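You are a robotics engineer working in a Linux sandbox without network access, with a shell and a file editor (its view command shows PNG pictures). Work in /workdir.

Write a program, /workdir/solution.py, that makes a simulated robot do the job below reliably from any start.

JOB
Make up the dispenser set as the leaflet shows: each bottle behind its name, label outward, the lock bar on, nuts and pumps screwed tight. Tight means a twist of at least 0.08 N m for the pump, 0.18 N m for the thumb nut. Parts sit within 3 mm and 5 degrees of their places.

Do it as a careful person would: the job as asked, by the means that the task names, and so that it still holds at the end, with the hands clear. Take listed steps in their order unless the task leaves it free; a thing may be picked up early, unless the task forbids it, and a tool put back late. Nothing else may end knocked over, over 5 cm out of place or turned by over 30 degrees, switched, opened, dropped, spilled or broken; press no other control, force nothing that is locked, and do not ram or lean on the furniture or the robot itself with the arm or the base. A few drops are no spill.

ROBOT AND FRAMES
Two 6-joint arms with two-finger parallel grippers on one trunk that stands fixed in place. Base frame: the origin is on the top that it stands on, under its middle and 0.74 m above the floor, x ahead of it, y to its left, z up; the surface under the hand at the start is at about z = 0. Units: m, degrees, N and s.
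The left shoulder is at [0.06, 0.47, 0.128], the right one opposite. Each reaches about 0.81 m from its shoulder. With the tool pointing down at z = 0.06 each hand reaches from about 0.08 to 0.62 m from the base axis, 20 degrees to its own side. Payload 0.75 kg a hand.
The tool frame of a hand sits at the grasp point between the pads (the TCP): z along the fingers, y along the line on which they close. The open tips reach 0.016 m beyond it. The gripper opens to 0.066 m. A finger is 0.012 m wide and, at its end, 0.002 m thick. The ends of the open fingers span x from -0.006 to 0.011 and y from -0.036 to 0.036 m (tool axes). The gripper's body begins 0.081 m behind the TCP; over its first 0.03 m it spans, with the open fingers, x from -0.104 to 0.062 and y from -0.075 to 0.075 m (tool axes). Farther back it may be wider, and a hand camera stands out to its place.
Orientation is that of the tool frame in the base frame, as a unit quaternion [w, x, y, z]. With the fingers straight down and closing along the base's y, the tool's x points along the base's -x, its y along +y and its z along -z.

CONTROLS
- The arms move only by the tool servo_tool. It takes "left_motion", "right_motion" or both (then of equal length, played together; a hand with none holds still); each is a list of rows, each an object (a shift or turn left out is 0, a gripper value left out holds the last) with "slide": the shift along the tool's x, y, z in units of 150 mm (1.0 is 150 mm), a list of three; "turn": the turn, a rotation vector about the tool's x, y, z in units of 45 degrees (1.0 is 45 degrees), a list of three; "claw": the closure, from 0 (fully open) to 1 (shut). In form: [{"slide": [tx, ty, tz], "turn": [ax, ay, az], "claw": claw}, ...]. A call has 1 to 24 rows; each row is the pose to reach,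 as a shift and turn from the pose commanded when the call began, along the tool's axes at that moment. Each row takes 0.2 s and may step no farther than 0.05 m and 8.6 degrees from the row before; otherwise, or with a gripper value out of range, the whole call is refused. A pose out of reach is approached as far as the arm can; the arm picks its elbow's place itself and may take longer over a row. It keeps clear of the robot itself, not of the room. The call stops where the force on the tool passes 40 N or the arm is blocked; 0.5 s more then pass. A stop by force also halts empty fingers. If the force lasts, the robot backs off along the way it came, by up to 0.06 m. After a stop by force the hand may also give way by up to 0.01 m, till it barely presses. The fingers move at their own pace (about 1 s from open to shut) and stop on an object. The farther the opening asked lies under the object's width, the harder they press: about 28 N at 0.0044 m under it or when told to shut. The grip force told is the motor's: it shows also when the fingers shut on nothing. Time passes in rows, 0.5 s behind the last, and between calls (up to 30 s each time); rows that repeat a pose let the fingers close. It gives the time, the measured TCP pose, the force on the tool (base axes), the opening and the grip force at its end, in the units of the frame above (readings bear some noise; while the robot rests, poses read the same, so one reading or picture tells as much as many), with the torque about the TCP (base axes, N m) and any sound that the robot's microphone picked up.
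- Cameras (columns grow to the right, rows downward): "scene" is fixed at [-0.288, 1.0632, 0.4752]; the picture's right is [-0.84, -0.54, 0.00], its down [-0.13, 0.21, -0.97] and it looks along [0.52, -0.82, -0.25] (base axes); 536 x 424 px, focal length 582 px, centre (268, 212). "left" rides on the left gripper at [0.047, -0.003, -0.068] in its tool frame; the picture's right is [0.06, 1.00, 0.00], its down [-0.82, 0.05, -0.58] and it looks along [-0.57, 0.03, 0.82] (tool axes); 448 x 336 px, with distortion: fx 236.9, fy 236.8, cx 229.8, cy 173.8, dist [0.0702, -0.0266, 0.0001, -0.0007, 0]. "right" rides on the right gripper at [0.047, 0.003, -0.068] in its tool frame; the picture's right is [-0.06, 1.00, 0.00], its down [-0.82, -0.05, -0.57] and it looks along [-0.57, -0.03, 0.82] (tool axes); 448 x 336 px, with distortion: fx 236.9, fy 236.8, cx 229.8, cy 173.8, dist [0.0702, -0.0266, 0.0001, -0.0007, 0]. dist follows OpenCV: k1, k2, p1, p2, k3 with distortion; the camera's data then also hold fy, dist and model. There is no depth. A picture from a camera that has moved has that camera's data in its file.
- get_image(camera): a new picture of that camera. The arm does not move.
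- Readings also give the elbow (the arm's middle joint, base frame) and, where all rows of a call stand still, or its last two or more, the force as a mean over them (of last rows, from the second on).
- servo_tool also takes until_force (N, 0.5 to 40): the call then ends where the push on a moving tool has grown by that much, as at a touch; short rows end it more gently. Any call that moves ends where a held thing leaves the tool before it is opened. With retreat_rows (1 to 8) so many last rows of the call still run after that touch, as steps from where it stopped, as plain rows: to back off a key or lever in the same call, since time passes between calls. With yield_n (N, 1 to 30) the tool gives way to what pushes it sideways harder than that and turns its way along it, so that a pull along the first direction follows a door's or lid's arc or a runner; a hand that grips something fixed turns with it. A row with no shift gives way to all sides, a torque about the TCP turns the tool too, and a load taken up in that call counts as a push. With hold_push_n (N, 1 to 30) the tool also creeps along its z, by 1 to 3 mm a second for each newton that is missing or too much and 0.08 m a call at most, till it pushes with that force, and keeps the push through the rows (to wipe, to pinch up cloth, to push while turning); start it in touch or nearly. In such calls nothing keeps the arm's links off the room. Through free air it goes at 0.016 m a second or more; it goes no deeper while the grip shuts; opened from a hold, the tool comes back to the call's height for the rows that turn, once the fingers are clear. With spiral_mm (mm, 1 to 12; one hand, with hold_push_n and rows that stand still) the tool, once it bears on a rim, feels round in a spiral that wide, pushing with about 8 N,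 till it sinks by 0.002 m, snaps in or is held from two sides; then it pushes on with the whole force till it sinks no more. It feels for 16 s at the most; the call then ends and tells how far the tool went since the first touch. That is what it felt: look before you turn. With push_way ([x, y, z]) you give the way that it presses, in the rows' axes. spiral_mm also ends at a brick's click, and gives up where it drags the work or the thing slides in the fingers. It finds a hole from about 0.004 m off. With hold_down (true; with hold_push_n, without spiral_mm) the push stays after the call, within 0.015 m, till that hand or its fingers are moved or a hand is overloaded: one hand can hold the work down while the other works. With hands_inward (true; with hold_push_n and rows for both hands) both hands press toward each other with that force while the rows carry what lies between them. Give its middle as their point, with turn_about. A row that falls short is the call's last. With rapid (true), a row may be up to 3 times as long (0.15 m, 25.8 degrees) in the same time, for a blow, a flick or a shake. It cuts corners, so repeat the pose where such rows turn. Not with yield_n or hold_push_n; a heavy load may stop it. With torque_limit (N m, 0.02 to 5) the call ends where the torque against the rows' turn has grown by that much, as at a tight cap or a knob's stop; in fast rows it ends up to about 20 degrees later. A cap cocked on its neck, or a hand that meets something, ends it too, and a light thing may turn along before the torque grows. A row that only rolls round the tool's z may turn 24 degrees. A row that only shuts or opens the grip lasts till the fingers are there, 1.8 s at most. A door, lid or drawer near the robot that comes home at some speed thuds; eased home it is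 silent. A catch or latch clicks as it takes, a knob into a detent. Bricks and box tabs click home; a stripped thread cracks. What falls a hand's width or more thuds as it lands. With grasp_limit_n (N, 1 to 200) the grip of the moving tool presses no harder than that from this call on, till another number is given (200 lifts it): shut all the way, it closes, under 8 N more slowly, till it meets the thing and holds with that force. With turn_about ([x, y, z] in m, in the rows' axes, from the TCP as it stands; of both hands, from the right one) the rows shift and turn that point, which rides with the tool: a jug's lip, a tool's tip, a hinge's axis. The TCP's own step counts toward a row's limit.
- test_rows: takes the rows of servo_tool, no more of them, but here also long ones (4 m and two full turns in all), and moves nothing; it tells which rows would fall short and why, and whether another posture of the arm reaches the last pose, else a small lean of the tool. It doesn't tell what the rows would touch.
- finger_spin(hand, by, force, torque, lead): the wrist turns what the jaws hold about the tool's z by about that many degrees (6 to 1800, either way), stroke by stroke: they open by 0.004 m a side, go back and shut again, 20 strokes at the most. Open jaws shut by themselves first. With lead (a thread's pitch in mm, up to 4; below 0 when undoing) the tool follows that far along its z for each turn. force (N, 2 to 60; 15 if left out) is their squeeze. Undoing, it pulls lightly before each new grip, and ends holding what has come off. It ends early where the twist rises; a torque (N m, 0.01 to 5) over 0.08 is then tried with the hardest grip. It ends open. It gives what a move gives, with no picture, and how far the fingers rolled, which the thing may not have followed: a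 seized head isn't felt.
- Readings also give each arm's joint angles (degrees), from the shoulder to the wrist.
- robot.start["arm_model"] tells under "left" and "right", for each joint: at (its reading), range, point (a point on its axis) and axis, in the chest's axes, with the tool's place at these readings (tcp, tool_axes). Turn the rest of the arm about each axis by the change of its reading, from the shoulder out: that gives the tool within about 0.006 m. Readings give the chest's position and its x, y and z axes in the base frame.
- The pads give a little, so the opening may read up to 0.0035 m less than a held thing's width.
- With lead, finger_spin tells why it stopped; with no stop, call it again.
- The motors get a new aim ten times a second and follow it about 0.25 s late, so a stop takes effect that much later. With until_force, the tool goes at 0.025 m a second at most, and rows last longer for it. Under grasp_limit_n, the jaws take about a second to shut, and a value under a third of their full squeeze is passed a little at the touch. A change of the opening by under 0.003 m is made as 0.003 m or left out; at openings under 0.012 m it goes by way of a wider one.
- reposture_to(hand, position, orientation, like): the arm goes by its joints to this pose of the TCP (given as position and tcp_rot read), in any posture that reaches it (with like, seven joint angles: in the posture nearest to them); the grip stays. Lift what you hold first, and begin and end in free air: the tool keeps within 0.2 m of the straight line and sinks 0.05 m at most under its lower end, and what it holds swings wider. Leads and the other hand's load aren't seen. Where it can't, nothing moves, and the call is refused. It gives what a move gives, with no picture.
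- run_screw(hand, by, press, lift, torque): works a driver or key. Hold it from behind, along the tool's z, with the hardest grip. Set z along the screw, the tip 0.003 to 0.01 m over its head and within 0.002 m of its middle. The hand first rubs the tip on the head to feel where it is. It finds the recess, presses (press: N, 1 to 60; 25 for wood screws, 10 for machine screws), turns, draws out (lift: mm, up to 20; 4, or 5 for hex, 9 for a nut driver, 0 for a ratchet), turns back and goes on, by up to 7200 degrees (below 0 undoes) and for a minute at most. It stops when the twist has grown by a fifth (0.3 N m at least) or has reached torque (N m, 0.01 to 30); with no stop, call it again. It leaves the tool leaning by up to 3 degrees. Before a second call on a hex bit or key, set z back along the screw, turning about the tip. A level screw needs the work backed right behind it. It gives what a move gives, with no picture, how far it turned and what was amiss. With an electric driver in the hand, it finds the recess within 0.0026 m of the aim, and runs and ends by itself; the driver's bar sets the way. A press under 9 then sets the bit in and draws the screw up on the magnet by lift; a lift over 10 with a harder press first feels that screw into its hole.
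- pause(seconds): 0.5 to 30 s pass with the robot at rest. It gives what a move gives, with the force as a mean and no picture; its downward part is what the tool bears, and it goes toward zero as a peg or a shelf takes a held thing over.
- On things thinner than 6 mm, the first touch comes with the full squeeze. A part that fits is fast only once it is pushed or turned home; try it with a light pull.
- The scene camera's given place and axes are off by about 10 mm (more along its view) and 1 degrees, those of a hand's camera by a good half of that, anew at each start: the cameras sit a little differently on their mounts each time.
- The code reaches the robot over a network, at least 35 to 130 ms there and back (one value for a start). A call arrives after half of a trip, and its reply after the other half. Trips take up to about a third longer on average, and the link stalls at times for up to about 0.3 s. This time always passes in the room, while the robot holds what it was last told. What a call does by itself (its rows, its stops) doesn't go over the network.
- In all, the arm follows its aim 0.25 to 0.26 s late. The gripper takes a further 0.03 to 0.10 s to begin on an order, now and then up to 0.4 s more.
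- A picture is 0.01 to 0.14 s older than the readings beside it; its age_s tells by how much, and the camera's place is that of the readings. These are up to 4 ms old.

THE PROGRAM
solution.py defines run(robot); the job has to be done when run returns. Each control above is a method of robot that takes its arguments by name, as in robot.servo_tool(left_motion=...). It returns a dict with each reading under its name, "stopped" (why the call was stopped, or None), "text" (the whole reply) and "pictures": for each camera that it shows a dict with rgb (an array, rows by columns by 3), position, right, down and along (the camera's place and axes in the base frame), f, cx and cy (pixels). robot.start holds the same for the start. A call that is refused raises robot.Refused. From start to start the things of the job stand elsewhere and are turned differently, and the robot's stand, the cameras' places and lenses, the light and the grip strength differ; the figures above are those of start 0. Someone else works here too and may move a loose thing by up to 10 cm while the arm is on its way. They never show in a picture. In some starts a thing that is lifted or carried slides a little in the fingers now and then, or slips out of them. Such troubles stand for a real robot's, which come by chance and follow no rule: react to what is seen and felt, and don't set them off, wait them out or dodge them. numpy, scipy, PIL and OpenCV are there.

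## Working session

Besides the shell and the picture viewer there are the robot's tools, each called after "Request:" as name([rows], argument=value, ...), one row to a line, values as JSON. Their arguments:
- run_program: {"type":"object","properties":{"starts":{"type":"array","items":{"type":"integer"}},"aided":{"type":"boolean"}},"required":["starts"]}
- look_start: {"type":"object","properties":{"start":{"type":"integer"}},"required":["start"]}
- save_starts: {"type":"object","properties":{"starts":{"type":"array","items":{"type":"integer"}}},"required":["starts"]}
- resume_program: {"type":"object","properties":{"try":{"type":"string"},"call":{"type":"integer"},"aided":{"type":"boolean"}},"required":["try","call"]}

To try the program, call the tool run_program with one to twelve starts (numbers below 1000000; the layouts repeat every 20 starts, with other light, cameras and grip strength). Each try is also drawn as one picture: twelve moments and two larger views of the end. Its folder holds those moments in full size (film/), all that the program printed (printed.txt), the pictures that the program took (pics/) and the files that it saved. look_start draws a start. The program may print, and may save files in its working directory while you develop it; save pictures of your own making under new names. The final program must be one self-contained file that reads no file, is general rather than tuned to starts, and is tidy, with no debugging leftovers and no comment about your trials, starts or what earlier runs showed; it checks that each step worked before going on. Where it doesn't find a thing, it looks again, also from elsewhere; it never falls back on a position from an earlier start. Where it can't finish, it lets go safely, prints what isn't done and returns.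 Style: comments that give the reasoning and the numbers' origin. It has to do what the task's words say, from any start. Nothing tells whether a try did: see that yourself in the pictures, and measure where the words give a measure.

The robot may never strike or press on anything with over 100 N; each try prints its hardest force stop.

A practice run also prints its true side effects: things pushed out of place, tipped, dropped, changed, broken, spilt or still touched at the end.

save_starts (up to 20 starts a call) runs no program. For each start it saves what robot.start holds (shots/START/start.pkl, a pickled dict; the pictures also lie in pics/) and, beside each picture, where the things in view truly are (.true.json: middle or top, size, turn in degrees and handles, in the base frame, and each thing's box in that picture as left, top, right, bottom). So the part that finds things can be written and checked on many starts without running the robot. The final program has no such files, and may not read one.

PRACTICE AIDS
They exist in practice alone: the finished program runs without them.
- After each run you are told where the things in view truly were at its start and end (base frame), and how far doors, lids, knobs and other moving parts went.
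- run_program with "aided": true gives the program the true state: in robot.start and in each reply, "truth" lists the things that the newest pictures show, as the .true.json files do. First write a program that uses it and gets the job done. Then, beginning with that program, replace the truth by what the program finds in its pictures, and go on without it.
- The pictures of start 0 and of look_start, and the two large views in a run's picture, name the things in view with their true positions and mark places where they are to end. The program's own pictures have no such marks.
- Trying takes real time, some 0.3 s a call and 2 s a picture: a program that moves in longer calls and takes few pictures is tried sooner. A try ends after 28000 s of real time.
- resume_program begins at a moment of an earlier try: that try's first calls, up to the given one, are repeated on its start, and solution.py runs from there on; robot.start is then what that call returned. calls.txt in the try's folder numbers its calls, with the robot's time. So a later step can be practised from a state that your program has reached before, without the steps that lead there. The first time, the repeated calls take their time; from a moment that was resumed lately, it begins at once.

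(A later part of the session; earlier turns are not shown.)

```bash
cd /workdir; ls; ls dev; wc -l dev/s*.py; cat build.py; cat dev/s00_head.py dev/s10_shapes.py
```

```text
build.py
dev
pics
replay.py
runs
shots
solution.py
start0
tmp
bundle.py
dbg.py
devlog.py
e1.py
e2.py
e3.py
geo.py
kin0.py
p2.py
p3.py
p4.py
p5.py
p6.py
probe_lib.py
s00_head.py
s10_shapes.py
s20_view.py
s30_parts.py
s40_belief.py
s50_arm.py
s60_scene.py
s70_moves.py
s80_stand.py
s84_hands.py
s86_bottles.py
t1.py
t2.py
   90 dev/s00_head.py
  181 dev/s10_shapes.py
  212 dev/s20_view.py
   71 dev/s30_parts.py
  106 dev/s40_belief.py
  311 dev/s50_arm.py
  164 dev/s60_scene.py
   51 dev/s70_moves.py
  152 dev/s80_stand.py
  117 dev/s84_hands.py
   90 dev/s86_bottles.py
 1545 total
"""python3 build.py [final] [extra.py] [RUN CALL]: joins dev/sNN_*.py into solution.py.
With RUN and CALL the job's state at that call is embedded; extra.py then defines resume(job)."""
import glob,sys,re,os,io,pickle,base64,zlib
src=''.join(open(f).read() for f in sorted(glob.glob('/workdir/dev/s[0-9][0-9]_*.py')))
if 'final' in sys.argv:
    src=''.join(l for l in src.splitlines(True) if not l.rstrip().endswith('#DEV'))
else:
    src+=''.join(open(a).read() for a in sys.argv[1:] if a.endswith('.py'))
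    rest=[a for a in sys.argv[1:] if not a.endswith('.py')]
    if rest:
        import replay
        d,n=os.path.abspath('runs/'+rest[0]),int(rest[1]); cache=f'{d}/state{n}.bin'
        if not os.path.exists(cache): open(cache,'wb').write(replay.state_at(d,n))
        src+='''
_STATE=%r
def run(robot):
    import io,base64,zlib
    class U(pickle.Unpickler):
        def persistent_load(s,n): return robot if n=='robot' else None if n=='none' else globals().get(n) or globals()['Job']
    job=U(io.BytesIO(zlib.decompress(base64.b64decode(_STATE)))).load(); _Dev.scene=job; _Dev.calls=%d
    job.__class__=[c for c in globals().values() if isinstance(c,type) and issubclass(c,Scene)][-1]
    for a in job.arms: a.take(robot.start)
    resume(job)
'''%(base64.b64encode(zlib.compress(open(cache,'rb').read())).decode(),n)
    src+=open('/workdir/dev/devlog.py').read()
compile(src,'solution.py','exec'); open('/workdir/solution.py','w').write(src); print(len(src.splitlines()),'lines')
"""Make up the dispenser set."""
import itertools

import cv2
import numpy as np
from scipy.spatial.transform import Rotation

MM = 0.001
DEG = np.pi / 180
UP = np.array([0.0, 0.0, 1.0])


class Trouble(Exception):
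    """A step did not work out; the caller may try it again."""


# ---------------------------------------------------------------- poses (4 x 4)

def mm(*values):
    return np.array(values, float) * MM


def pose(shift=(0, 0, 0), turn=(0, 0, 0)):
    """The pose with this origin and this rotation vector (radians)."""
    T = np.eye(4)
    T[:3, :3] = cv2.Rodrigues(np.array(turn, float))[0]
    T[:3, 3] = shift
    return T


def upright(x, y, z, yaw):
    return pose((x, y, z), (0, 0, yaw))


def inverse(T):
    back = np.eye(4)
    back[:3, :3] = T[:3, :3].T
    back[:3, 3] = -T[:3, :3].T @ T[:3, 3]
    return back


def carry(T, points):
    return np.asarray(points, float) @ T[:3, :3].T + T[:3, 3]


def six(T):
    """Shift and rotation vector of a pose, as six numbers."""
    return np.r_[T[:3, 3], Rotation.from_matrix(T[:3, :3]).as_rotvec()]


def unsix(v):
    return pose(v[:3], v[3:])


def adjoint(T):
    """Takes a small motion (shift, turn) given in frame T into T's parent frame."""
    R, (x, y, z) = T[:3, :3], T[:3, 3]
    A = np.zeros((6, 6))
    A[:3, :3] = A[3:, 3:] = R
    A[:3, 3:] = np.array([[0, -z, y], [z, 0, -x], [-y, x, 0]]) @ R
    return A


def spread_of(shift, turn):
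    """Covariance of a pose from its deviations in mm and degrees, one or three of each."""
    return np.diag(np.r_[np.ones(3) * shift * MM, np.ones(3) * turn * DEG] ** 2)


def yaw_of(T):
    return np.arctan2(T[1, 0], T[0, 0])


def tilt_of(T):
    return np.arccos(np.clip(T[2, 2], -1, 1))


def wrap(angle, period=2 * np.pi):
    return (angle + period / 2) % period - period / 2


def heading_of(v):
    return np.arctan2(v[1], v[0])


def length(v):
    return float(np.linalg.norm(v))


def unit(v):
    return np.asarray(v, float) / (length(v) + 1e-12)


# ---------------------------------------------------------------- shapes
# A shape gives the edges that it shows to an eye, as rows of point, tangent and
# the direction in which the picture has to get darker across it (0 if either),
# tells which points it hides from that eye, and has a skin of points about 5 mm
# apart, by which the hands keep clear of it.

def spaced(low, high, step=5 * MM):
    return np.linspace(low, high, int(np.ceil((high - low) / step)) + 1)


def stroke(a, b, dark=(0, 0, 0)):
    a, b = np.array(a, float), np.array(b, float)
    count = max(2, int(length(b - a) / (0.7 * MM)))
    rows = np.empty((count, 9))
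    rows[:, :3] = a + np.outer((np.arange(count) + 0.5) / count, b - a)
    rows[:, 3:6] = (b - a) / count
    rows[:, 6:] = dark
    return rows


def circle(x, y, z, radius, dark=0):
    """A level circle; dark is 1 where its inside is the darker, -1 its outside."""
    count = max(24, int(2 * np.pi * radius / (0.7 * MM)))
    a = np.arange(count) * 2 * np.pi / count
    out = np.c_[np.cos(a), np.sin(a), 0 * a]
    along = np.cross(UP, out) * 2 * np.pi * radius / count
    return np.c_[out * radius + (x, y, z), along, -dark * out]


def outline(corners, dark=0):
    """A closed line through the corners, with dark as for a circle."""
    corners = np.array(corners, float)
    middle = corners.mean(0)
    return np.vstack([stroke(a, b, dark * unit(middle - (a + b) / 2))
                      for a, b in zip(corners, np.roll(corners, -1, 0))])


class Mark:
    """Edges on a face, seen only from the side that the face looks to."""

    def __init__(self, rows, facing=UP):
        self.rows, self.facing = rows, np.array(facing, float)
        self.skin = np.empty((0, 3))

    def edges(self, eye):
        sight = eye - self.rows[:, :3]
        # Under 7 degrees of slant a face's edges run together in the picture.
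        return self.rows[sight @ self.facing > 0.12 * np.linalg.norm(sight, axis=1)]

    def hides(self, eye, points):
        return np.zeros(len(points), bool)


class Block:
    """A box. With rounded edges only its outline shows sharply."""

    def __init__(self, low, high, rounding=0.0, sunk=0.0):
        self.low, self.high = np.array(low, float), np.array(high, float)
        self.rounding = rounding
        self.sunk = sunk        # marks this deep under the top are still in sight
        grid = np.array(list(itertools.product(*map(spaced, self.low, self.high))))
        self.skin = grid[((grid == self.low) | (grid == self.high)).any(1)]

    def edges(self, eye):
        found = [np.empty((0, 9))]
        r = self.rounding
        ends = (self.low + r, self.high - r)
        for k in range(3):
            i, j = (k + 1) % 3, (k + 2) % 3
            for si, sj in itertools.product((0, 1), repeat=2):
                a = ends[0].copy()
                a[i], a[j] = ends[si][i], ends[sj][j]
                b = a.copy()
                b[k] = ends[1][k]
                out = np.zeros(3)
                out[i], out[j] = 2 * si - 1, 2 * sj - 1
                sight = eye - a
                seen = int(sight[i] * out[i] > r) + int(sight[j] * out[j] > r)
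                if seen == 0 or (r and seen == 2):
                    continue
                if r:
                    sight[k] = 0
                    side = unit(np.cross(np.eye(3)[k], sight))
                    side *= np.sign(side @ out)
                    a, b = a + r * side, b + r * side
                found.append(stroke(a, b))
        return np.vstack(found)

    def hides(self, eye, points):
        shrink = 0.3 * MM + 0.3 * self.rounding
        with np.errstate(divide="ignore", invalid="ignore"):
            t0 = (self.low + shrink - eye) / (points - eye)
            t1 = (self.high - shrink - self.sunk * UP - eye) / (points - eye)
        enter, leave = np.minimum(t0, t1).max(1), np.maximum(t0, t1).min(1)
        return (enter < leave) & (enter < 1) & (leave > 0)


class Plate(Block):
    """A box with upright holes, each given as x and radius, along its middle line."""

    def __init__(self, low, high, rounding, holes):
        super().__init__(low, high, rounding)
        self.holes = holes
        self.rims = [circle(x, 0, self.high[2], radius) for x, radius in holes]

    def edges(self, eye):
        return np.vstack([super().edges(eye)] + self.rims)

    def hides(self, eye, points):
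        hidden, ray = super().hides(eye, points), points - eye
        with np.errstate(divide="ignore", invalid="ignore"):
            crossings = [eye + ray * np.minimum((z - eye[2]) / ray[:, 2:], 1)
                         for z in (self.low[2], self.high[2])]
        for x, radius in self.holes:
            off = [np.hypot(at[:, 0] - x, at[:, 1]) for at in crossings]
            hidden &= np.maximum(*off) > radius
        return hidden


class Rod:
    """An upright cylinder; rims names the end circles that show as edges."""

    def __init__(self, x, y, radius, foot, top, rims=("foot", "top"), dark=0):
        self.at, self.radius = np.array([x, y]), radius
        self.foot, self.top, self.dark = foot, top, dark
        self.rims = [circle(x, y, getattr(self, rim), radius) for rim in rims]
        self.skin = np.vstack([circle(x, y, z, radius)[::6, :3] for z in spaced(foot, top)])

    def edges(self, eye):
        found = [np.empty((0, 9))] + self.rims
        sight = eye[:2] - self.at
        if length(sight) > 1.5 * self.radius:
            for sign in (-1, 1):
                a = np.arctan2(sight[1], sight[0]) + sign * np.arccos(self.radius / length(sight))
                out = np.array([np.cos(a), np.sin(a), 0])
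                x, y = self.at + self.radius * out[:2]
                found.append(stroke((x, y, self.foot), (x, y, self.top), -self.dark * out))
        return np.vstack(found)

    def hides(self, eye, points):
        ray, start = points - eye, eye[:2] - self.at
        a = (ray[:, :2] ** 2).sum(1) + 1e-12
        b = ray[:, :2] @ start
        room = b * b - a * (start @ start - (self.radius - 0.2 * MM) ** 2)
        root = np.sqrt(np.maximum(room, 0))
        with np.errstate(divide="ignore", invalid="ignore"):
            t0 = (self.foot + 0.1 * MM - eye[2]) / ray[:, 2]
            t1 = (self.top - 0.1 * MM - eye[2]) / ray[:, 2]
        enter = np.maximum((-b - root) / a, np.minimum(t0, t1))
        leave = np.minimum((-b + root) / a, np.maximum(t0, t1))
        return (room > 0) & (enter < leave) & (enter < 1) & (leave > 0)


class Group:
    """Shapes that stand together at a pose. With shows off they only hide."""

    def __init__(self, shapes, at=None, shows=True):
        self.shapes, self.shows = list(shapes), shows
        self.at = np.eye(4) if at is None else at
        self.back = inverse(self.at)

    @property
    def skin(self):
        return carry(self.at, np.vstack([shape.skin for shape in self.shapes]))

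    def edges(self, eye):
        if not self.shows:
            return np.empty((0, 9))
        eye = carry(self.back, eye)
        rows = np.vstack([shape.edges(eye) for shape in self.shapes])
        turn = self.at[:3, :3].T
        return np.c_[carry(self.at, rows[:, :3]), rows[:, 3:6] @ turn, rows[:, 6:] @ turn]

    def hides(self, eye, points):
        eye, points = carry(self.back, eye), carry(self.back, points)
        hidden = np.zeros(len(points), bool)
        for shape in self.shapes:
            hidden |= shape.hides(eye, points)
        return hidden
```

```bash
cd /workdir; cat dev/s20_view.py dev/s30_parts.py
```

```text
# ---------------------------------------------------------------- pictures

class Fit:
    """A shape's pose in the camera's frame, and how well the picture bears it out."""

    def __init__(self, at, info, match, count):
        self.at = at            # pose of the shape
        self.info = info        # inverse covariance from the edges, in the shape's axes
        self.match = match      # share of the edges in view that were found
        self.count = count      # edge points in view, one every 3 px


class View:
    """One picture, and the fitting of shapes to its edges."""

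    def __init__(self, picture):
        self.rgb = np.ascontiguousarray(picture["rgb"]).astype(np.float32)
        self.height, self.width = self.rgb.shape[:2]
        self.f = np.array([picture["f"], picture.get("fy", picture["f"])])
        self.centre = np.array([picture["cx"], picture["cy"]])
        self.dist = np.array(picture.get("dist", np.zeros(5)), float)
        axes = np.array([picture["right"], picture["down"], picture["along"]]).T
        self.told = pose(picture["position"], Rotation.from_matrix(axes).as_rotvec())
        self.free = np.ones((self.height, self.width), bool)
        self.free[:2] = self.free[-2:] = self.free[:, :2] = self.free[:, -2:] = False
        # Brightness and two colour differences. Shadows hardly change the latter,
        # so those count for more.
        mix = np.array([[1 / 3, 1 / 3, 1 / 3], [1.0, -1.0, 0], [0.5, 0.5, -1.0]], np.float32)
        self.tones = cv2.GaussianBlur(self.rgb @ mix.T, (0, 0), 0.6)
        self.maps = {}
        self.hue, self.saturation, self.brightness = self.colours()

    def colours(self):
        """Hue and saturation from the logarithms of red and blue over green, which shade
        leaves alone. The cast is taken out by the wooden top, which is at 0.11, -0.27."""
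        soft = cv2.GaussianBlur(self.rgb, (0, 0), 1.2)
        red, blue = (np.log((soft[..., k] + 5) / (soft[..., 1] + 5)) for k in (0, 2))
        brightness = soft.mean(2)
        top = (np.abs(red - 0.11) < 0.15) & (np.abs(blue + 0.27) < 0.16) & (brightness > 60)
        if top.mean() > 0.08:
            red, blue = red - np.median(red[top]) + 0.11, blue - np.median(blue[top]) - 0.27
        return np.degrees(np.arctan2(-blue, red)), np.hypot(red, blue), brightness

    def coloured(self, colour):
        """Which pixels have one of the COLOURS."""
        values = self.hue, self.saturation, self.brightness
        return np.all([(low <= v) & (v < high) for v, (low, high) in zip(values, COLOURS[colour])], axis=0)

    def share(self, colour, points):
        """Which share of those points that are in view has this colour, and how many are."""
        pixels, shown = self.in_view(points)
        i = np.rint(pixels[shown]).astype(int)
        return self.coloured(colour)[i[:, 1], i[:, 0]].sum() / max(len(i), 1), len(i)

    def redness(self, points):
        """The mean logarithm of red over green at those points that are in view."""
        pixels, shown = self.in_view(points)
        i = np.rint(pixels[shown]).astype(int)
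        red = (self.saturation * np.cos(self.hue * DEG))[i[:, 1], i[:, 0]]
        return red.mean() if len(red) else np.nan

    def cover(self, points):
        """Leave out the part of the picture that the hull of these points takes up."""
        mask = np.zeros(self.free.shape, np.uint8)
        cv2.fillConvexPoly(mask, cv2.convexHull(self.project(points).astype(np.int32)), 1)
        self.free &= cv2.dilate(mask, np.ones((5, 5), np.uint8)) == 0

    def project(self, points):
        points = np.asarray(points, float)
        u = points[..., :2] / np.maximum(points[..., 2:], 1e-4)
        r2 = np.minimum((u * u).sum(-1, keepdims=True), 2.0)
        return u * (1 + self.dist[0] * r2 + self.dist[1] * r2 * r2) * self.f + self.centre

    def ray(self, pixels):
        """Directions (z = 1) in the camera's frame through these pixels."""
        bent = (np.asarray(pixels, float) - self.centre) / self.f
        u = bent
        for _ in range(5):
            r2 = (u * u).sum(-1, keepdims=True)
            u = bent / (1 + self.dist[0] * r2 + self.dist[1] * r2 * r2)
        return np.concatenate([u, np.ones_like(u[..., :1])], -1)

    def in_view(self, points):
        """Pixels of these points, and which of them the picture shows."""
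        pixels = self.project(points)
        i = np.clip(np.rint(pixels), 0, (self.width - 1, self.height - 1)).astype(int)
        return pixels, self.free[i[..., 1], i[..., 0]] & (np.asarray(points)[..., 2] > 0.02)

    def visible_edges(self, shape, at, spacing=3.0):
        """The shape's edge points in view, about spacing px apart: their rows, pixels,
        normals in the picture, and the sign of the brightness step along those."""
        eye = inverse(at)[:3, 3]
        rows = shape.edges(eye)
        pixels, shown = self.in_view(carry(at, rows[:, :3]))
        rows, pixels = rows[shown], pixels[shown]
        step = self.project(carry(at, rows[:, :3] + rows[:, 3:6])) - pixels
        size = np.linalg.norm(step, axis=1) + 1e-9
        keep = np.diff(np.floor(np.cumsum(np.minimum(size, spacing)) / spacing), prepend=0) > 0
        keep[keep] = ~shape.hides(eye, rows[keep, :3])
        rows, pixels, step = rows[keep], pixels[keep], step[keep] / size[keep, None]
        normals = np.c_[-step[:, 1], step[:, 0]]
        darker = self.project(carry(at, rows[:, :3] + 1e-4 * rows[:, 6:])) - pixels
        return rows, pixels, normals, -np.sign(np.round((darker * normals).sum(1), 6))

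    def steps(self, pixels, normals, signs, reach):
        """Edges met along each normal within reach px: their offsets and how clear
        they are (0 to 1), with 0 where there is no peak."""
        t = np.arange(-reach - 2, reach + 3, dtype=float)
        tangents = np.c_[normals[:, 1], -normals[:, 0]]
        profile = 0
        for side in (-1.5, 0, 1.5):     # the mean along the edge lessens the grain
            grid = (pixels + side * tangents)[:, None] + t[None, :, None] * normals[:, None]
            grid = grid.astype(np.float32)
            profile = profile + cv2.remap(self.tones, grid, None, cv2.INTER_LINEAR,
                                          borderMode=cv2.BORDER_REPLICATE) / 3
        slope = profile[:, 2:] - profile[:, :-2]
        size = np.linalg.norm(slope, axis=2)
        before, here, after = size[:, :-2], size[:, 1:-1], size[:, 2:]
        peak = (here >= before) & (here > after)
        offset = t[2:-2] + 0.5 * (before - after) / np.minimum(before - 2 * here + after, -1e-6)
        # Contrast is taken against the brightness there, so edges in shadow count too.
        contrast = here / (profile[:, 2:-2, 0] + 25)
        clear = peak * contrast ** 2 / (contrast ** 2 + 0.06 ** 2)
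        clear[slope[:, 1:-1, 0] * signs[:, None] < 0] *= 0.15
        return np.where(peak, offset, 0), clear

    def fit(self, shape, at, spread, reach=8, expected=None):
        """Fit the shape from the pose at. spread is the covariance of the expected pose
        (shift, turn in the shape's axes), reach how many px an edge may be off."""
        expected = at if expected is None else expected
        prior = np.linalg.inv(spread)
        info, match, count = np.zeros((6, 6)), 0.0, 0
        widths = [w for w in (12, 8, 5.5, 4, 3, 2, 1.4) if w <= reach * 0.6] + [1.0, 0.8]
        for width in widths:
            rows, pixels, normals, signs = self.visible_edges(shape, at)
            count = len(rows)
            if count < 8:
                return Fit(at, np.zeros((6, 6)), 0.0, count)
            offset, clear = self.steps(pixels, normals, signs, int(2 * width + 1.5))
            points = rows[:, :3]
            seen = carry(at, points)
            # How each edge point moves along its normal as the shape shifts and turns.
            pull = normals * self.f / seen[:, 2:]
            pull = np.c_[pull, -(pull * seen[:, :2]).sum(1) / seen[:, 2]] @ at[:3, :3]
            J = np.c_[pull, np.cross(points, pull)]
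            astray = six(inverse(expected) @ at)
            move = np.zeros(6)
            for _ in range(4):
                # Each point is drawn to the edges near it, by their clearness; the
                # constant stands for "none of these".
                near = clear * np.exp(-0.5 * ((offset - (J @ move)[:, None]) / width) ** 2)
                total = near.sum(1)
                aim = (near * offset).sum(1) / (total + 1e-9)
                # Neighbouring points share their errors: each counts as 1.5 widths off.
                weight = total / (total + 0.25) / (1.5 * width) ** 2
                info = J.T @ (weight[:, None] * J)
                move = np.linalg.solve(info + prior, J.T @ (weight * aim) - prior @ astray)
            at = at @ unsix(move)
            match = float(near.max(1).mean())
        return Fit(at, info, match, count)

    def edge_maps(self, slack):
        """How clear an edge lies within slack px of each pixel: maps 0 to 15 for the
        directions in which it gets brighter, 16 to 23 for either sense."""
        if slack not in self.maps:
            soft = cv2.GaussianBlur(self.tones, (0, 0), 1.0)
            gx, gy = (cv2.Sobel(soft, cv2.CV_32F, *d) / (4 * (soft[..., :1] + 25))
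                      for d in ((1, 0), (0, 1)))
            whole = (gx * gx + gy * gy).sum(2) + 1e-9
            clear = whole / (whole + 0.05 ** 2) * self.free
            disc = cv2.getStructuringElement(cv2.MORPH_ELLIPSE, (2 * slack + 1,) * 2)
            maps = np.zeros((24, self.height, self.width), np.float32)
            for k in range(8):
                slope = gx * np.float32(np.cos(k * np.pi / 8)) + gy * np.float32(np.sin(k * np.pi / 8))
                answer = clear * ((slope * slope).sum(2) / whole) ** 6
                for i, part in ((k, slope[..., 0] > 0), (k + 8, slope[..., 0] <= 0)):
                    maps[i] = cv2.GaussianBlur(cv2.dilate(answer * part, disc), (0, 0), slack / 2)
                maps[16 + k] = np.maximum(maps[k], maps[k + 8])
            # Clutter answers in all directions alike, and so gains nothing.
            self.maps[slack] = (maps - 0.8 * maps[16:].mean(0) - 0.05) * self.free
        return self.maps[slack]

    def search(self, shape, trials, slack=4, best=6):
        """Try the shape at each pose of trials, moved by each of the shifts (camera axes)
        that go with it. Returns the best few poses that differ from each other."""
        maps, found = self.edge_maps(slack), []
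        for at, shifts in trials:
            shifts, eye = np.asarray(shifts, np.float32), inverse(at)[:3, 3]
            rows = shape.edges(eye)
            rows = rows[::len(rows) // 200 + 1]
            rows = rows[~shape.hides(eye, rows[:, :3])]
            points = carry(at, rows[:, :3]).astype(np.float32) + shifts[:, None]
            pixels, shown = self.in_view(points)
            # An edge's normal in the picture is that of the plane through it and the eye.
            normal = np.cross(points, (rows[:, 3:6] @ at[:3, :3].T).astype(np.float32))
            darker = (normal * (rows[:, 6:] @ at[:3, :3].T)).sum(2)
            k = np.rint(np.arctan2(normal[..., 1], normal[..., 0]) * 8 / np.pi).astype(int)
            k = np.where(rows[:, 6:].any(1), (k + 8 * (darker > 0)) % 16, 16 + k % 8)
            i = np.clip(np.rint(pixels), 0, (self.width - 1, self.height - 1)).astype(int)
            score = (maps[k, i[..., 1], i[..., 0]] * shown).sum(1) / max(len(rows), 1)
            found += [(score[j], shifts[j], at) for j in np.argsort(-score)[:2 * best]]
        chosen = []
        for _, shift, at in sorted(found, key=lambda item: -item[0])[:400]:
            at = pose(shift) @ at
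            apart = (six(inverse(other) @ at) for other in chosen)
            if all(length(d[:3]) > 0.008 * slack * length(at[:3, 3]) or length(d[3:]) > 12 * DEG for d in apart):
                chosen.append(at)
                if len(chosen) == best:
                    break
        return chosen


# ---------------------------------------------------------------- the parts
# Sizes were measured in close pictures of the parts. Each part's frame has z up
# its axis and its front (names, label, nozzle) toward -y.

PITCH = 66 * MM             # from pocket to pocket
POST = 122 * MM             # from the stand's middle to each post
DECK = 35 * MM              # top of the stand's base
POCKET_FLOOR = 10 * MM
BAR_SEAT = 108 * MM         # the posts' shoulders
STUD_TIP = 128 * MM
BOTTLE_SHOULDER = 95 * MM
BOTTLE_TOP = 123 * MM
BAR_THICKNESS = 8 * MM
TUBE = 80 * MM              # a pump's dip tube, under its collar
TRAY_FLOOR = 6 * MM
RACK_TOP = 94 * MM

# Colours as ranges of hue (degrees), saturation and brightness; see View.coloured.
COLOURS = {
    "green": ((105, 175), (0.22, 9), (8, 256)),
    "white": ((-181, 181), (0, 0.19), (55, 256)),
    "orange": ((43, 63), (0.75, 9), (12, 256)),
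    "brass": ((60, 90), (0.6, 9), (15, 256)),
    "red wood": ((15, 50), (0.25, 1.15), (8, 256)),
    "black": ((-181, 181), (0, 0.45), (0, 75)),
    "blue": ((-165, -105), (0.2, 9), (12, 256)),
}


class Kind:
    """A sort of part. heart holds points inside it, which from every side lie within
    its outline; period is the turn about z after which its shape looks the same;
    shapes under tail show only while it is out of its holder."""

    def __init__(self, shapes, heart, period, tail=(), weight=0.0):
        self.shape, self.whole, self.weight = Group(shapes), Group([*shapes, *tail]), weight
        self.skin, self.heart, self.period = self.whole.skin, np.array(heart) * MM, period
        self.middle = self.heart.mean(0) * (0, 0, 1)
        self.radius = np.linalg.norm(self.shape.skin[:, :2], axis=1).max()


def stand_kind():
    shapes = [Block(mm(-137, -40, 0), (137 * MM, 40 * MM, DECK), sunk=1.5 * MM)]
    for k in (-1, 0, 1):    # a pocket shows best at the foot of its chamfer
        corners = [(k * PITCH + i * 24.8 * MM, j * 24.8 * MM, DECK - 1.5 * MM)
                   for i, j in ((-1, -1), (1, -1), (1, 1), (-1, 1))]
        shapes.append(Mark(outline(corners, dark=1)))
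    for x in (-POST, POST):
        shapes += [Rod(x, 0, 6 * MM, DECK, BAR_SEAT),
                   Rod(x, 0, 2.75 * MM, BAR_SEAT, STUD_TIP, rims=("top",))]
    return Kind(shapes, [(x, 0, 30) for x in (-100, 0, 100)], np.pi)


STAND = stand_kind()
BOTTLE = Kind([Block(mm(-24, -24, 0), (24 * MM, 24 * MM, BOTTLE_SHOULDER), rounding=5 * MM),
               Rod(0, 0, 10.9 * MM, BOTTLE_SHOULDER + 2 * MM, BOTTLE_TOP, rims=("top",)),
               Mark(circle(0, 0, BOTTLE_TOP, 8.2 * MM, dark=1))],
              list(itertools.product((-17, 0, 17), (-17, 0, 17), (8, 35, 60, 88))), np.pi / 2, weight=2.3)
BAR = Kind([Plate(mm(-137, -22, 0), (137 * MM, 22 * MM, BAR_THICKNESS), 1.5 * MM,
                  [(k * PITCH, 12.7 * MM) for k in (-1, 0, 1)] + [(-POST, 3.5 * MM), (POST, 3.5 * MM)])],
           list(itertools.product((-110, -95, -38, -28, 28, 38, 95, 110), (-14, 0, 14), (6,))), np.pi)
NUT = Kind([Rod(0, 0, *mm(13, 8, 19)), Rod(0, 0, *mm(7, 0, 8), rims=("foot",)),
            Mark(circle(0, 0, *mm(19, 3), dark=1))],
           list(itertools.product((-7, 0, 7), (-7, 7), (13, 17))), 0)
PUMP = Kind([Rod(0, 0, *mm(16, 0, 18), dark=1), Rod(0, 0, *mm(6, 18, 29), rims=(), dark=1),
             Rod(0, 0, *mm(11.5, 29, 39.5), dark=1), Block(mm(-3.3, -29, 32), mm(3.3, -11.5, 38.5))],
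            list(itertools.product((-9, 0, 9), (-9, 0, 9), (4, 14)))
            + list(itertools.product((-6, 6), (-6, 6), (34,))) + [(0, -18, 35), (0, -25, 35)], 2 * np.pi,
            tail=[Rod(0, 0, 3 * MM, -TUBE, 0, rims=())])
```

```bash
cd /workdir; cat dev/s40_belief.py dev/s50_arm.py
```

```text
# ---------------------------------------------------------------- what is where
# The arms' readings are off by several degrees, so one Kalman filter holds a tree
# of frames (joint zeros, hands, cameras, parts), each with six unknown errors.
# Every fit in a picture ties a part to a camera and corrects them all.

class Belief:
    def __init__(self):
        self.frames, self.cov = [], np.zeros((0, 0))

    def add(self, frame):
        """Make room for a frame's errors, and return their place in the state."""
        self.frames.append(frame)
        self.cov = np.pad(self.cov, (0, 6))
        return slice(len(self.cov) - 6, len(self.cov))

    def chain(self, frame):
        """A frame's pose in the room, and how it moves (in its axes) with the errors."""
        if frame is None:
            return np.eye(4), np.zeros((6, len(self.cov)))
        T, H = self.chain(frame.parent)
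        at, own = frame.local()
        H = adjoint(inverse(at)) @ H
        H[:, frame.span] += own
        return T @ at, H

    def between(self, camera, frame):
        """The frame as the camera should see it: pose, covariance and Jacobian."""
        (A, Ha), (B, Hb) = self.chain(camera), self.chain(frame)
        at = inverse(A) @ B
        H = Hb - adjoint(inverse(at)) @ Ha
        return at, H @ self.cov @ H.T + spread_of(0.02, 0.01), H

    def learn(self, camera, frame, fit):
        _, spread, H = self.between(camera, frame)
        prior = np.linalg.inv(spread)
        gain = self.cov @ H.T @ prior
        for _ in range(3):      # errors of several degrees are not quite linear
            change = gain @ six(inverse(self.between(camera, frame)[0]) @ fit.at)
            for other in self.frames:
                other.correct(change[other.span])
        # However many edges agree, the shapes are true to only 0.3 mm and 0.15 degrees.
        floor = np.linalg.inv(spread_of(0.3, 0.15))
        info = fit.info - fit.info @ np.linalg.solve(fit.info + floor, fit.info)
        self.cov -= gain @ (spread - np.linalg.inv(prior + info)) @ gain.T
        self.cov = (self.cov + self.cov.T) / 2


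class Frame:
    """A pose within a parent frame (None: the room), known but for a small error."""

    def __init__(self, belief, parent=None, at=np.eye(4), spread=0):
        self.belief, self.span = belief, belief.add(self)
        self.put(parent, at, spread)

    def put(self, parent, at, spread):
        self.parent, self.at = parent, at
        self.belief.cov[self.span] = self.belief.cov[:, self.span] = 0
        self.loosen(spread)

    def attach(self, parent, spread):
        """Let it ride with another parent from where it is now."""
        self.put(parent, self.seen_from(parent), spread)

    def loosen(self, spread):
        self.belief.cov[self.span, self.span] += spread

    def fade(self, kept, spread):
        """Keep only this share of what is known about a passing error."""
        self.at = unsix(kept * six(self.at))
        self.belief.cov[self.span] *= kept
        self.belief.cov[:, self.span] *= kept
        self.loosen((1 - kept ** 2) * spread)

    def local(self):
        return self.at, np.eye(6)

    def correct(self, change):
        self.at = self.at @ unsix(change)

    @property
    def pose(self):
        return self.belief.chain(self)[0]

    def seen_from(self, other):
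        return inverse(self.belief.chain(other)[0]) @ self.pose


class Thing(Frame):
    def __init__(self, belief, name, kind, colour):
        super().__init__(belief)
        self.name, self.kind, self.colour = name, kind, colour
        self.known = False

    @property
    def middle(self):
        return carry(self.pose, self.kind.middle)

    def turn(self, angle):
        """Take another side for its front; the thing itself stays as it is."""
        half = upright(0, 0, 0, angle)
        self.at = self.at @ half
        back = adjoint(inverse(half))
        self.belief.cov[self.span] = back @ self.belief.cov[self.span]
        self.belief.cov[:, self.span] = self.belief.cov[:, self.span] @ back.T


# ---------------------------------------------------------------- arms

JOINTS = [0, 1, 3, 4, 5, 6]     # the third of the seven listed joints is fixed
GAPE = 66 * MM
DOWN = pose(turn=(0, np.pi, 0))
PADS = mm(2.5, 0, 0)            # the line midway between the fingertips, in the tool's frame
WRIST = (0, 0, -0.2)            # where the last three axes meet, in the tool's frame
# Upper arm and forearm span 0.604 m when straight; the arm still tracks well at 0.599.
STRETCH = 0.598
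# A wall stands 0.08 m beyond the right shoulder, and the elbow is 0.07 m wide.
ELBOW_LIMIT = -0.497
# A joint rests this far behind its aim, whichever way it came. The figures are 0.7 of
# the measured play, since too much allowance would make a correction overshoot.
PLAY = np.array([0.1, 0.38, 0.38, 0.1, 0.1, 0.35]) * DEG
# How far each joint gives under a load, per N m.
GIVE = np.array([0, 1.0, 0.5, 1.5, 1.5, 0]) * DEG
# What joint zeros alone leave unexplained of the hand's true pose.
WANDER = spread_of((1.5, 1.5, 2.0), 0.3)


def hand_pose(position, heading, lean=0.0):
    """Fingers down, the camera looking toward heading, the tips leant that way."""
    return upright(*position, heading) @ pose(turn=(0, -lean, 0)) @ DOWN


def shifted(T, shift):
    return pose(shift) @ T


def raised(T, height):
    """The pose moved straight up to this height, if it is lower."""
    return shifted(T, UP * max(0, height - T[2, 3]))


def fingers(opening):
    """The outline of both fingers in the tool's frame, as the hand's camera sees it."""
    rows = []
    for s in (-1, 1):
        def at(x, y, z):
            return mm(x, 0, z) + (0, s * (opening / 2 + y * MM), 0)
        rows += [stroke(at(7.35, 0, 16), at(-2.35, 0, 16), (0, s, 0)),
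                 stroke(at(7.35, 2, 16), at(13.7, 16.1, -16), (-1, 0, 0)),
                 stroke(at(-2.35, 0, 16), at(-15.2, 3.5, -20), (0, s, 0))]
    return Group([Mark(np.vstack(rows), (0, 0, -1))])


def finger_hulls(opening):
    """Points whose hull takes in a finger, with 1 mm to spare, for each finger."""
    hull = mm((6.2, -0.8, 17), (6.2, 4, 17), (-4.6, -0.8, 17), (-4.6, 4, 17), (14.5, -0.8, -24),
              (14.5, 22, -24), (-19, 3, -24), (-19, 22, -24), (17, -0.8, -38), (17, 50, -30),
              (-35, 3, -60), (-35, 50, -60)) + (0, opening / 2, 0)
    return hull, hull * (1, -1, 1)


def hand_clearance(points, opening):
    """About how near these points (tool frame) come to fingers, body or camera."""
    x, y, z = points[:, 0], np.abs(points[:, 1]) - opening / 2, points[:, 2]
    back = np.clip(16 * MM - z, 0, 60 * MM)     # the fingers thicken behind their tips
    finger = np.max([z - 16 * MM, x - 7.5 * MM - 0.2 * back, -2.5 * MM - 0.35 * back - x,
                     0.09 * back - y, 0.9 * (y - 2 * MM - 0.44 * back)], axis=0)
    body = np.max([z + 81 * MM, x - 62 * MM, -104 * MM - x, np.abs(points[:, 1]) - 75 * MM], axis=0)
    camera = np.linalg.norm(points - mm(52, 0, -75), axis=1) - 20 * MM
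    return np.min([finger, body, camera], initial=1.0)


class Joints(Frame):
    """The tool's frame as the joints place it; its errors are the joints' zeros."""

    def __init__(self, belief, model, chest):
        # Deviations as found by fitting the zeros to pictures of the stand.
        super().__init__(belief, spread=np.diag((np.array([2, 0.7, 0.7, 4, 2, 2.5]) * DEG) ** 2))
        self.zeros = np.zeros(6)
        self.model_angles = np.array(model["at"])[JOINTS] * DEG
        self.limits = np.array(model["range"])[JOINTS] * DEG
        self.points = np.array(model["point"])[JOINTS] + chest
        self.axes = [unit(model["axis"][j]) for j in JOINTS]
        turn = Rotation.from_matrix(np.array(model["tool_axes"]).T).as_rotvec()
        self.model_tool = pose(np.array(model["tcp"]) + chest, turn)
        self.shoulder = self.points[1]
        self.angles = self.model_angles

    def forward(self, angles):
        """The tool's pose, its motion (in its axes) with each joint, and the joints' places."""
        T, axes, points = np.eye(4), np.empty((6, 3)), np.empty((6, 3))
        for j, angle in enumerate(angles - self.model_angles):
            axes[j], points[j] = T[:3, :3] @ self.axes[j], carry(T, self.points[j])
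            step = pose(turn=self.axes[j] * angle)
            step[:3, 3] = self.points[j] - step[:3, :3] @ self.points[j]
            T = T @ step
        T = T @ self.model_tool
        back = T[:3, :3].T
        return T, np.vstack([back @ np.cross(axes, T[:3, 3] - points).T, back @ axes.T]), points

    def guess(self, T):
        """Angles to solve from: elbow up, the waist facing the wrist, the roll about right."""
        def bearings(T):
            return np.array([heading_of(carry(T, WRIST) - self.shoulder), heading_of(T[:3, 0])])

        swing, turn = bearings(T) - bearings(self.model_tool)
        waist = self.model_angles[0] + self.axes[0][2] * swing
        roll = self.model_angles[5] + self.axes[5][2] * (turn - swing)
        return np.array([waist, 0.3, 1.2, 0, 1.6, roll])

    def backward(self, T, angles):
        """The angles nearest to these that bring the tool to T, or None."""
        for _ in range(25):
            now, J, _ = self.forward(angles)
            error = six(inverse(now) @ T)
            if np.abs(error).max() < 1e-5:
                return angles
            step = np.linalg.solve(J.T @ J + 1e-6 * np.eye(6), J.T @ error)
            angles = angles + step / max(1, np.abs(step).max() / 0.5)
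        return None

    def local(self):
        return self.forward(self.angles + self.zeros)[:2]

    def correct(self, change):
        self.zeros = self.zeros + change


class Arm:
    """One arm, moved to true poses: joint zeros, sag and play are allowed for."""

    def __init__(self, robot, side, belief):
        self.robot, self.side, start = robot, side, robot.start
        self.sign = 1 if side == "left" else -1
        self.joints = Joints(belief, start["arm_model"][side], np.array(start["chest position"]))
        self.hand = Frame(belief, self.joints, spread=WANDER)
        self.take(start)
        self.read_then = self.read()
        self.told_mount = inverse(self.read_then) @ View(start["pictures"][side]).told
        self.camera = Frame(belief, self.hand, self.told_mount, spread_of(4.5, 0.4))
        self.fingers = Frame(belief, self.hand, spread=spread_of(0.5, 0.1))
        self.aim = self.joints.angles       # the angles last commanded
        self.adrift = False                 # whether those are only guessed
        self.sag = np.zeros(6)              # how far from its aim each joint rests, load aside
        self.held = None

    def take(self, reply):
        """Keep this arm's readings from a reply."""
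        w, x, y, z = reply[self.side + "_tcp_rot"]
        T = pose(reply[self.side + "_position"], Rotation.from_quat([x, y, z, w]).as_rotvec())
        self.joints.angles = np.array(reply[self.side + "_joint angles"])[JOINTS] * DEG
        self.refine(T)
        self.opening = reply[self.side + "_opening"]
        self.squeeze = reply[self.side + "_finger_force"]

    def refine(self, T):
        """A read pose is finer than the joint readings, which come in 0.1 degrees."""
        angles = self.joints.backward(T, self.joints.angles)
        if angles is not None:
            self.joints.angles = angles

    def read(self):
        return self.joints.forward(self.joints.angles)[0]

    @property
    def pose(self):
        return self.hand.pose

    def overreach(self, T):
        """How far the wrist would be beyond the arm's stretch."""
        return length(carry(T, WRIST) - self.joints.shoulder) - STRETCH

    def solve(self, T):
        """The readings at which the hand truly is at T, or None if it cannot get there."""
        if self.overreach(T) > 0:
            return None
        T = T @ inverse(self.hand.at)
        angles = self.joints.backward(T, self.joints.guess(T))
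        if angles is None:
            return None
        angles = wrap(angles - self.joints.zeros)
        low, high = self.joints.limits.T
        if (angles < low + 3 * DEG).any() or (angles > high - 3 * DEG).any():
            return None
        return angles if self.joints.forward(angles)[2][2, 1] > ELBOW_LIMIT else None

    def eased(self, T, pivot=(0, 0, 0)):
        """T, leant about a point (tool axes) just enough to bring it within reach."""
        pivot = carry(T, pivot)
        axis = unit(np.cross(pivot - self.joints.shoulder, UP))
        for lean in np.arange(0, 31, 0.5) * DEG:
            leant = pose(pivot, axis * lean) @ pose(-pivot) @ T
            if self.overreach(leant) <= 0:
                return leant
        return T

    def hanging(self, angles):
        """How far the aim has to lie beyond these angles for the joints to rest at them."""
        T, J, _ = self.joints.forward(angles)
        return self.sag + GIVE * (self.held.kind.weight if self.held else 0) * (T[2, :3] @ J[:3])

    def call(self, control, **options):
        """Run a control and keep its readings. Rows count from the commanded pose, and
        after a stop or a row that fell short that is no longer known."""
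        reply = getattr(self.robot, control)(**options)
        self.take(reply)
        reply["halted"] = reply["stopped"] or next((key for key in reply if "out of reach" in key), None)
        if reply["halted"] or control == "finger_spin" or "hold_push_n" in options:
            self.aim, self.adrift = self.joints.angles + self.hanging(self.joints.angles), True
        return reply

    def relax(self):
        """Take the strain off the arm by aiming, in absolute terms, at where it is."""
        aim = self.joints.angles + self.hanging(self.joints.angles)
        T = self.joints.forward(aim)[0]
        x, y, z, w = Rotation.from_matrix(T[:3, :3]).as_quat().tolist()
        try:
            if not self.call("reposture_to", hand=self.side, position=T[:3, 3].tolist(), orientation=[w, x, y, z],
                             like=np.insert(aim / DEG, 2, 0).tolist())["halted"]:
                self.aim, self.adrift = aim, False
        except self.robot.Refused:
            a = self.joints.forward(self.aim)[0]
            self.play_rows([a @ unsix(s * six(inverse(a) @ T)) for s in (0.25, 0.5, 0.75, 1)], aim)

    def play_rows(self, poses, aim, opening=None, **options):
        """Command these read poses, the last of which has the angles aim."""
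        start = self.joints.forward(self.aim)[0]
        for first in range(0, len(poses), 24):
            rows, turn = [], np.zeros(3)
            for T in poses[first:first + 24]:
                step = six(inverse(start) @ T)
                # Past half a turn the rotation vector has to go on, not flip.
                if step[3:] @ turn < 0 and length(turn) > 2:
                    step[3:] *= 1 - 2 * np.pi / length(step[3:])
                turn = step[3:]
                rows.append({"slide": (step[:3] / 0.15).tolist(), "turn": (turn / (45 * DEG)).tolist()})
                if opening is not None:
                    rows[-1]["claw"] = float(np.clip(1 - opening / GAPE, 0, 1))
            self.aim, start = aim, T
            reply = self.call("servo_tool", **{self.side + "_motion": rows}, **options)
            if reply["halted"]:
                break
        return reply

    def go(self, *targets, opening=None, pace=None):
        """Move in straight lines through these true poses."""
        pace = pace or (0.022 if self.held else 0.035)      # m a row, of 0.05 allowed
        if self.adrift:
            self.relax()
        # What has been learnt of the sag holds only nearby.
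        self.sag *= np.exp(-length(targets[-1][:3, 3] - self.pose[:3, 3]) / 0.5)
        poses, aim, before = [], self.aim, self.joints.angles
        for T in targets:
            angles = self.solve(T)
            if angles is None:
                note("unreachable", T=T)  #DEV
                raise Trouble(f"the {self.side} hand cannot reach {T[:3, 3].round(3)}")
            new_aim = angles + self.hanging(angles) + PLAY * np.clip((angles - before) / (0.1 * DEG), -1, 1)
            # Turning as the joints would takes the wrist the way round that it can go.
            blend = [self.joints.forward(aim + s * (new_aim - aim))[0] for s in np.linspace(0, 1, 7)]
            turn = 6 * max(length(six(inverse(a) @ b)[3:]) for a, b in zip(blend, blend[1:]))
            way = blend[-1][:3, 3] - blend[0][:3, 3]
            count = int(max(length(way) / pace, turn / (8 * DEG))) + 1
            for s in np.arange(1, count + 1) / count:
                poses.append(self.joints.forward(aim + s * (new_aim - aim))[0])
                poses[-1][:3, 3] = blend[0][:3, 3] + s * way
            aim, before = new_aim, angles
        was = self.joints.angles  #DEV
        reply = self.play_rows(poses + poses[-1:], aim, opening)    # a still row to come to rest
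        note("go", side=self.side, T=targets[-1], at=self.pose, stopped=reply["halted"], arm=self, before=was)  #DEV
        if reply["halted"]:
            raise Trouble(f"the {self.side} arm was stopped: {reply['halted'][:80]}")

    def settle(self, T, within=1.5 * MM, points=((0, 0, 0),), tries=6, height=2.5 * MM):
        """Correct in free air till these points (tool axes) are within so much of where T
        puts them, sideways and in height. The joints stick and slip by 0.2 degrees,
        so this takes a few goes; it tells whether it got there."""
        for attempt in range(tries + 1):
            off = carry(self.pose, points) - carry(T, points)
            if np.linalg.norm(off[:, :2], axis=1).max() < within and abs(off[:, 2].mean()) < height:
                return True
            if attempt == tries:
                return False
            self.go(T)
            self.sag += 0.6 * np.clip(self.solve(T) - self.joints.angles, -DEG, DEG)

    def stir(self, radii, sink, twist=0.0):
        """Circle three times about the commanded pose, the radius going from one value to
        the other, while sinking by so much; twist is a rocking about the upright."""
        start, s = self.joints.forward(self.aim)[0], np.arange(1, 23) / 22
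        radius = np.interp(s, (0, 0.1, 0.95, 1), (0, *radii, 0))
        ways = np.c_[radius * np.cos(6 * np.pi * s), radius * np.sin(6 * np.pi * s), -sink * s]
        poses = [shifted(start @ pose(turn=(0, 0, twist * np.sin(10 * np.pi * t))), way) for t, way in zip(s, ways)]
        reply = self.play_rows(poses + poses[-1:], self.joints.backward(poses[-1], self.aim))
        if reply["halted"]:
            raise Trouble(f"the {self.side} arm was stopped: {reply['halted'][:80]}")

    def set_fingers(self, opening):
        """Open or shut the fingers, and wait for them."""
        self.play_rows([self.joints.forward(self.aim)[0]], self.aim, opening)

    def view(self, picture=None):
        """A picture from the hand's camera, the fingers masked."""
        view = View(picture or self.robot.get_image(camera=self.side)["pictures"][self.side])
        self.refine(view.told @ inverse(self.told_mount))
        # The wander is alike in poses within about 0.2 m and 140 degrees of each other.
        moved = six(inverse(self.read_then) @ self.read())
        apart = length(moved[:3]) ** 2 / 0.2 ** 2 + length(moved[3:]) ** 2 / 2.5 ** 2
        self.hand.fade(np.exp(-apart / 2 - 0.005), WANDER)
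        self.read_then = self.read()
        view.arm, view.pose = self, self.camera.pose
        view.whole = view.free.copy()
        for hull in finger_hulls(self.opening):
            view.cover(carry(inverse(self.camera.at), hull))
        note("view", view=view)  #DEV
        return view
```

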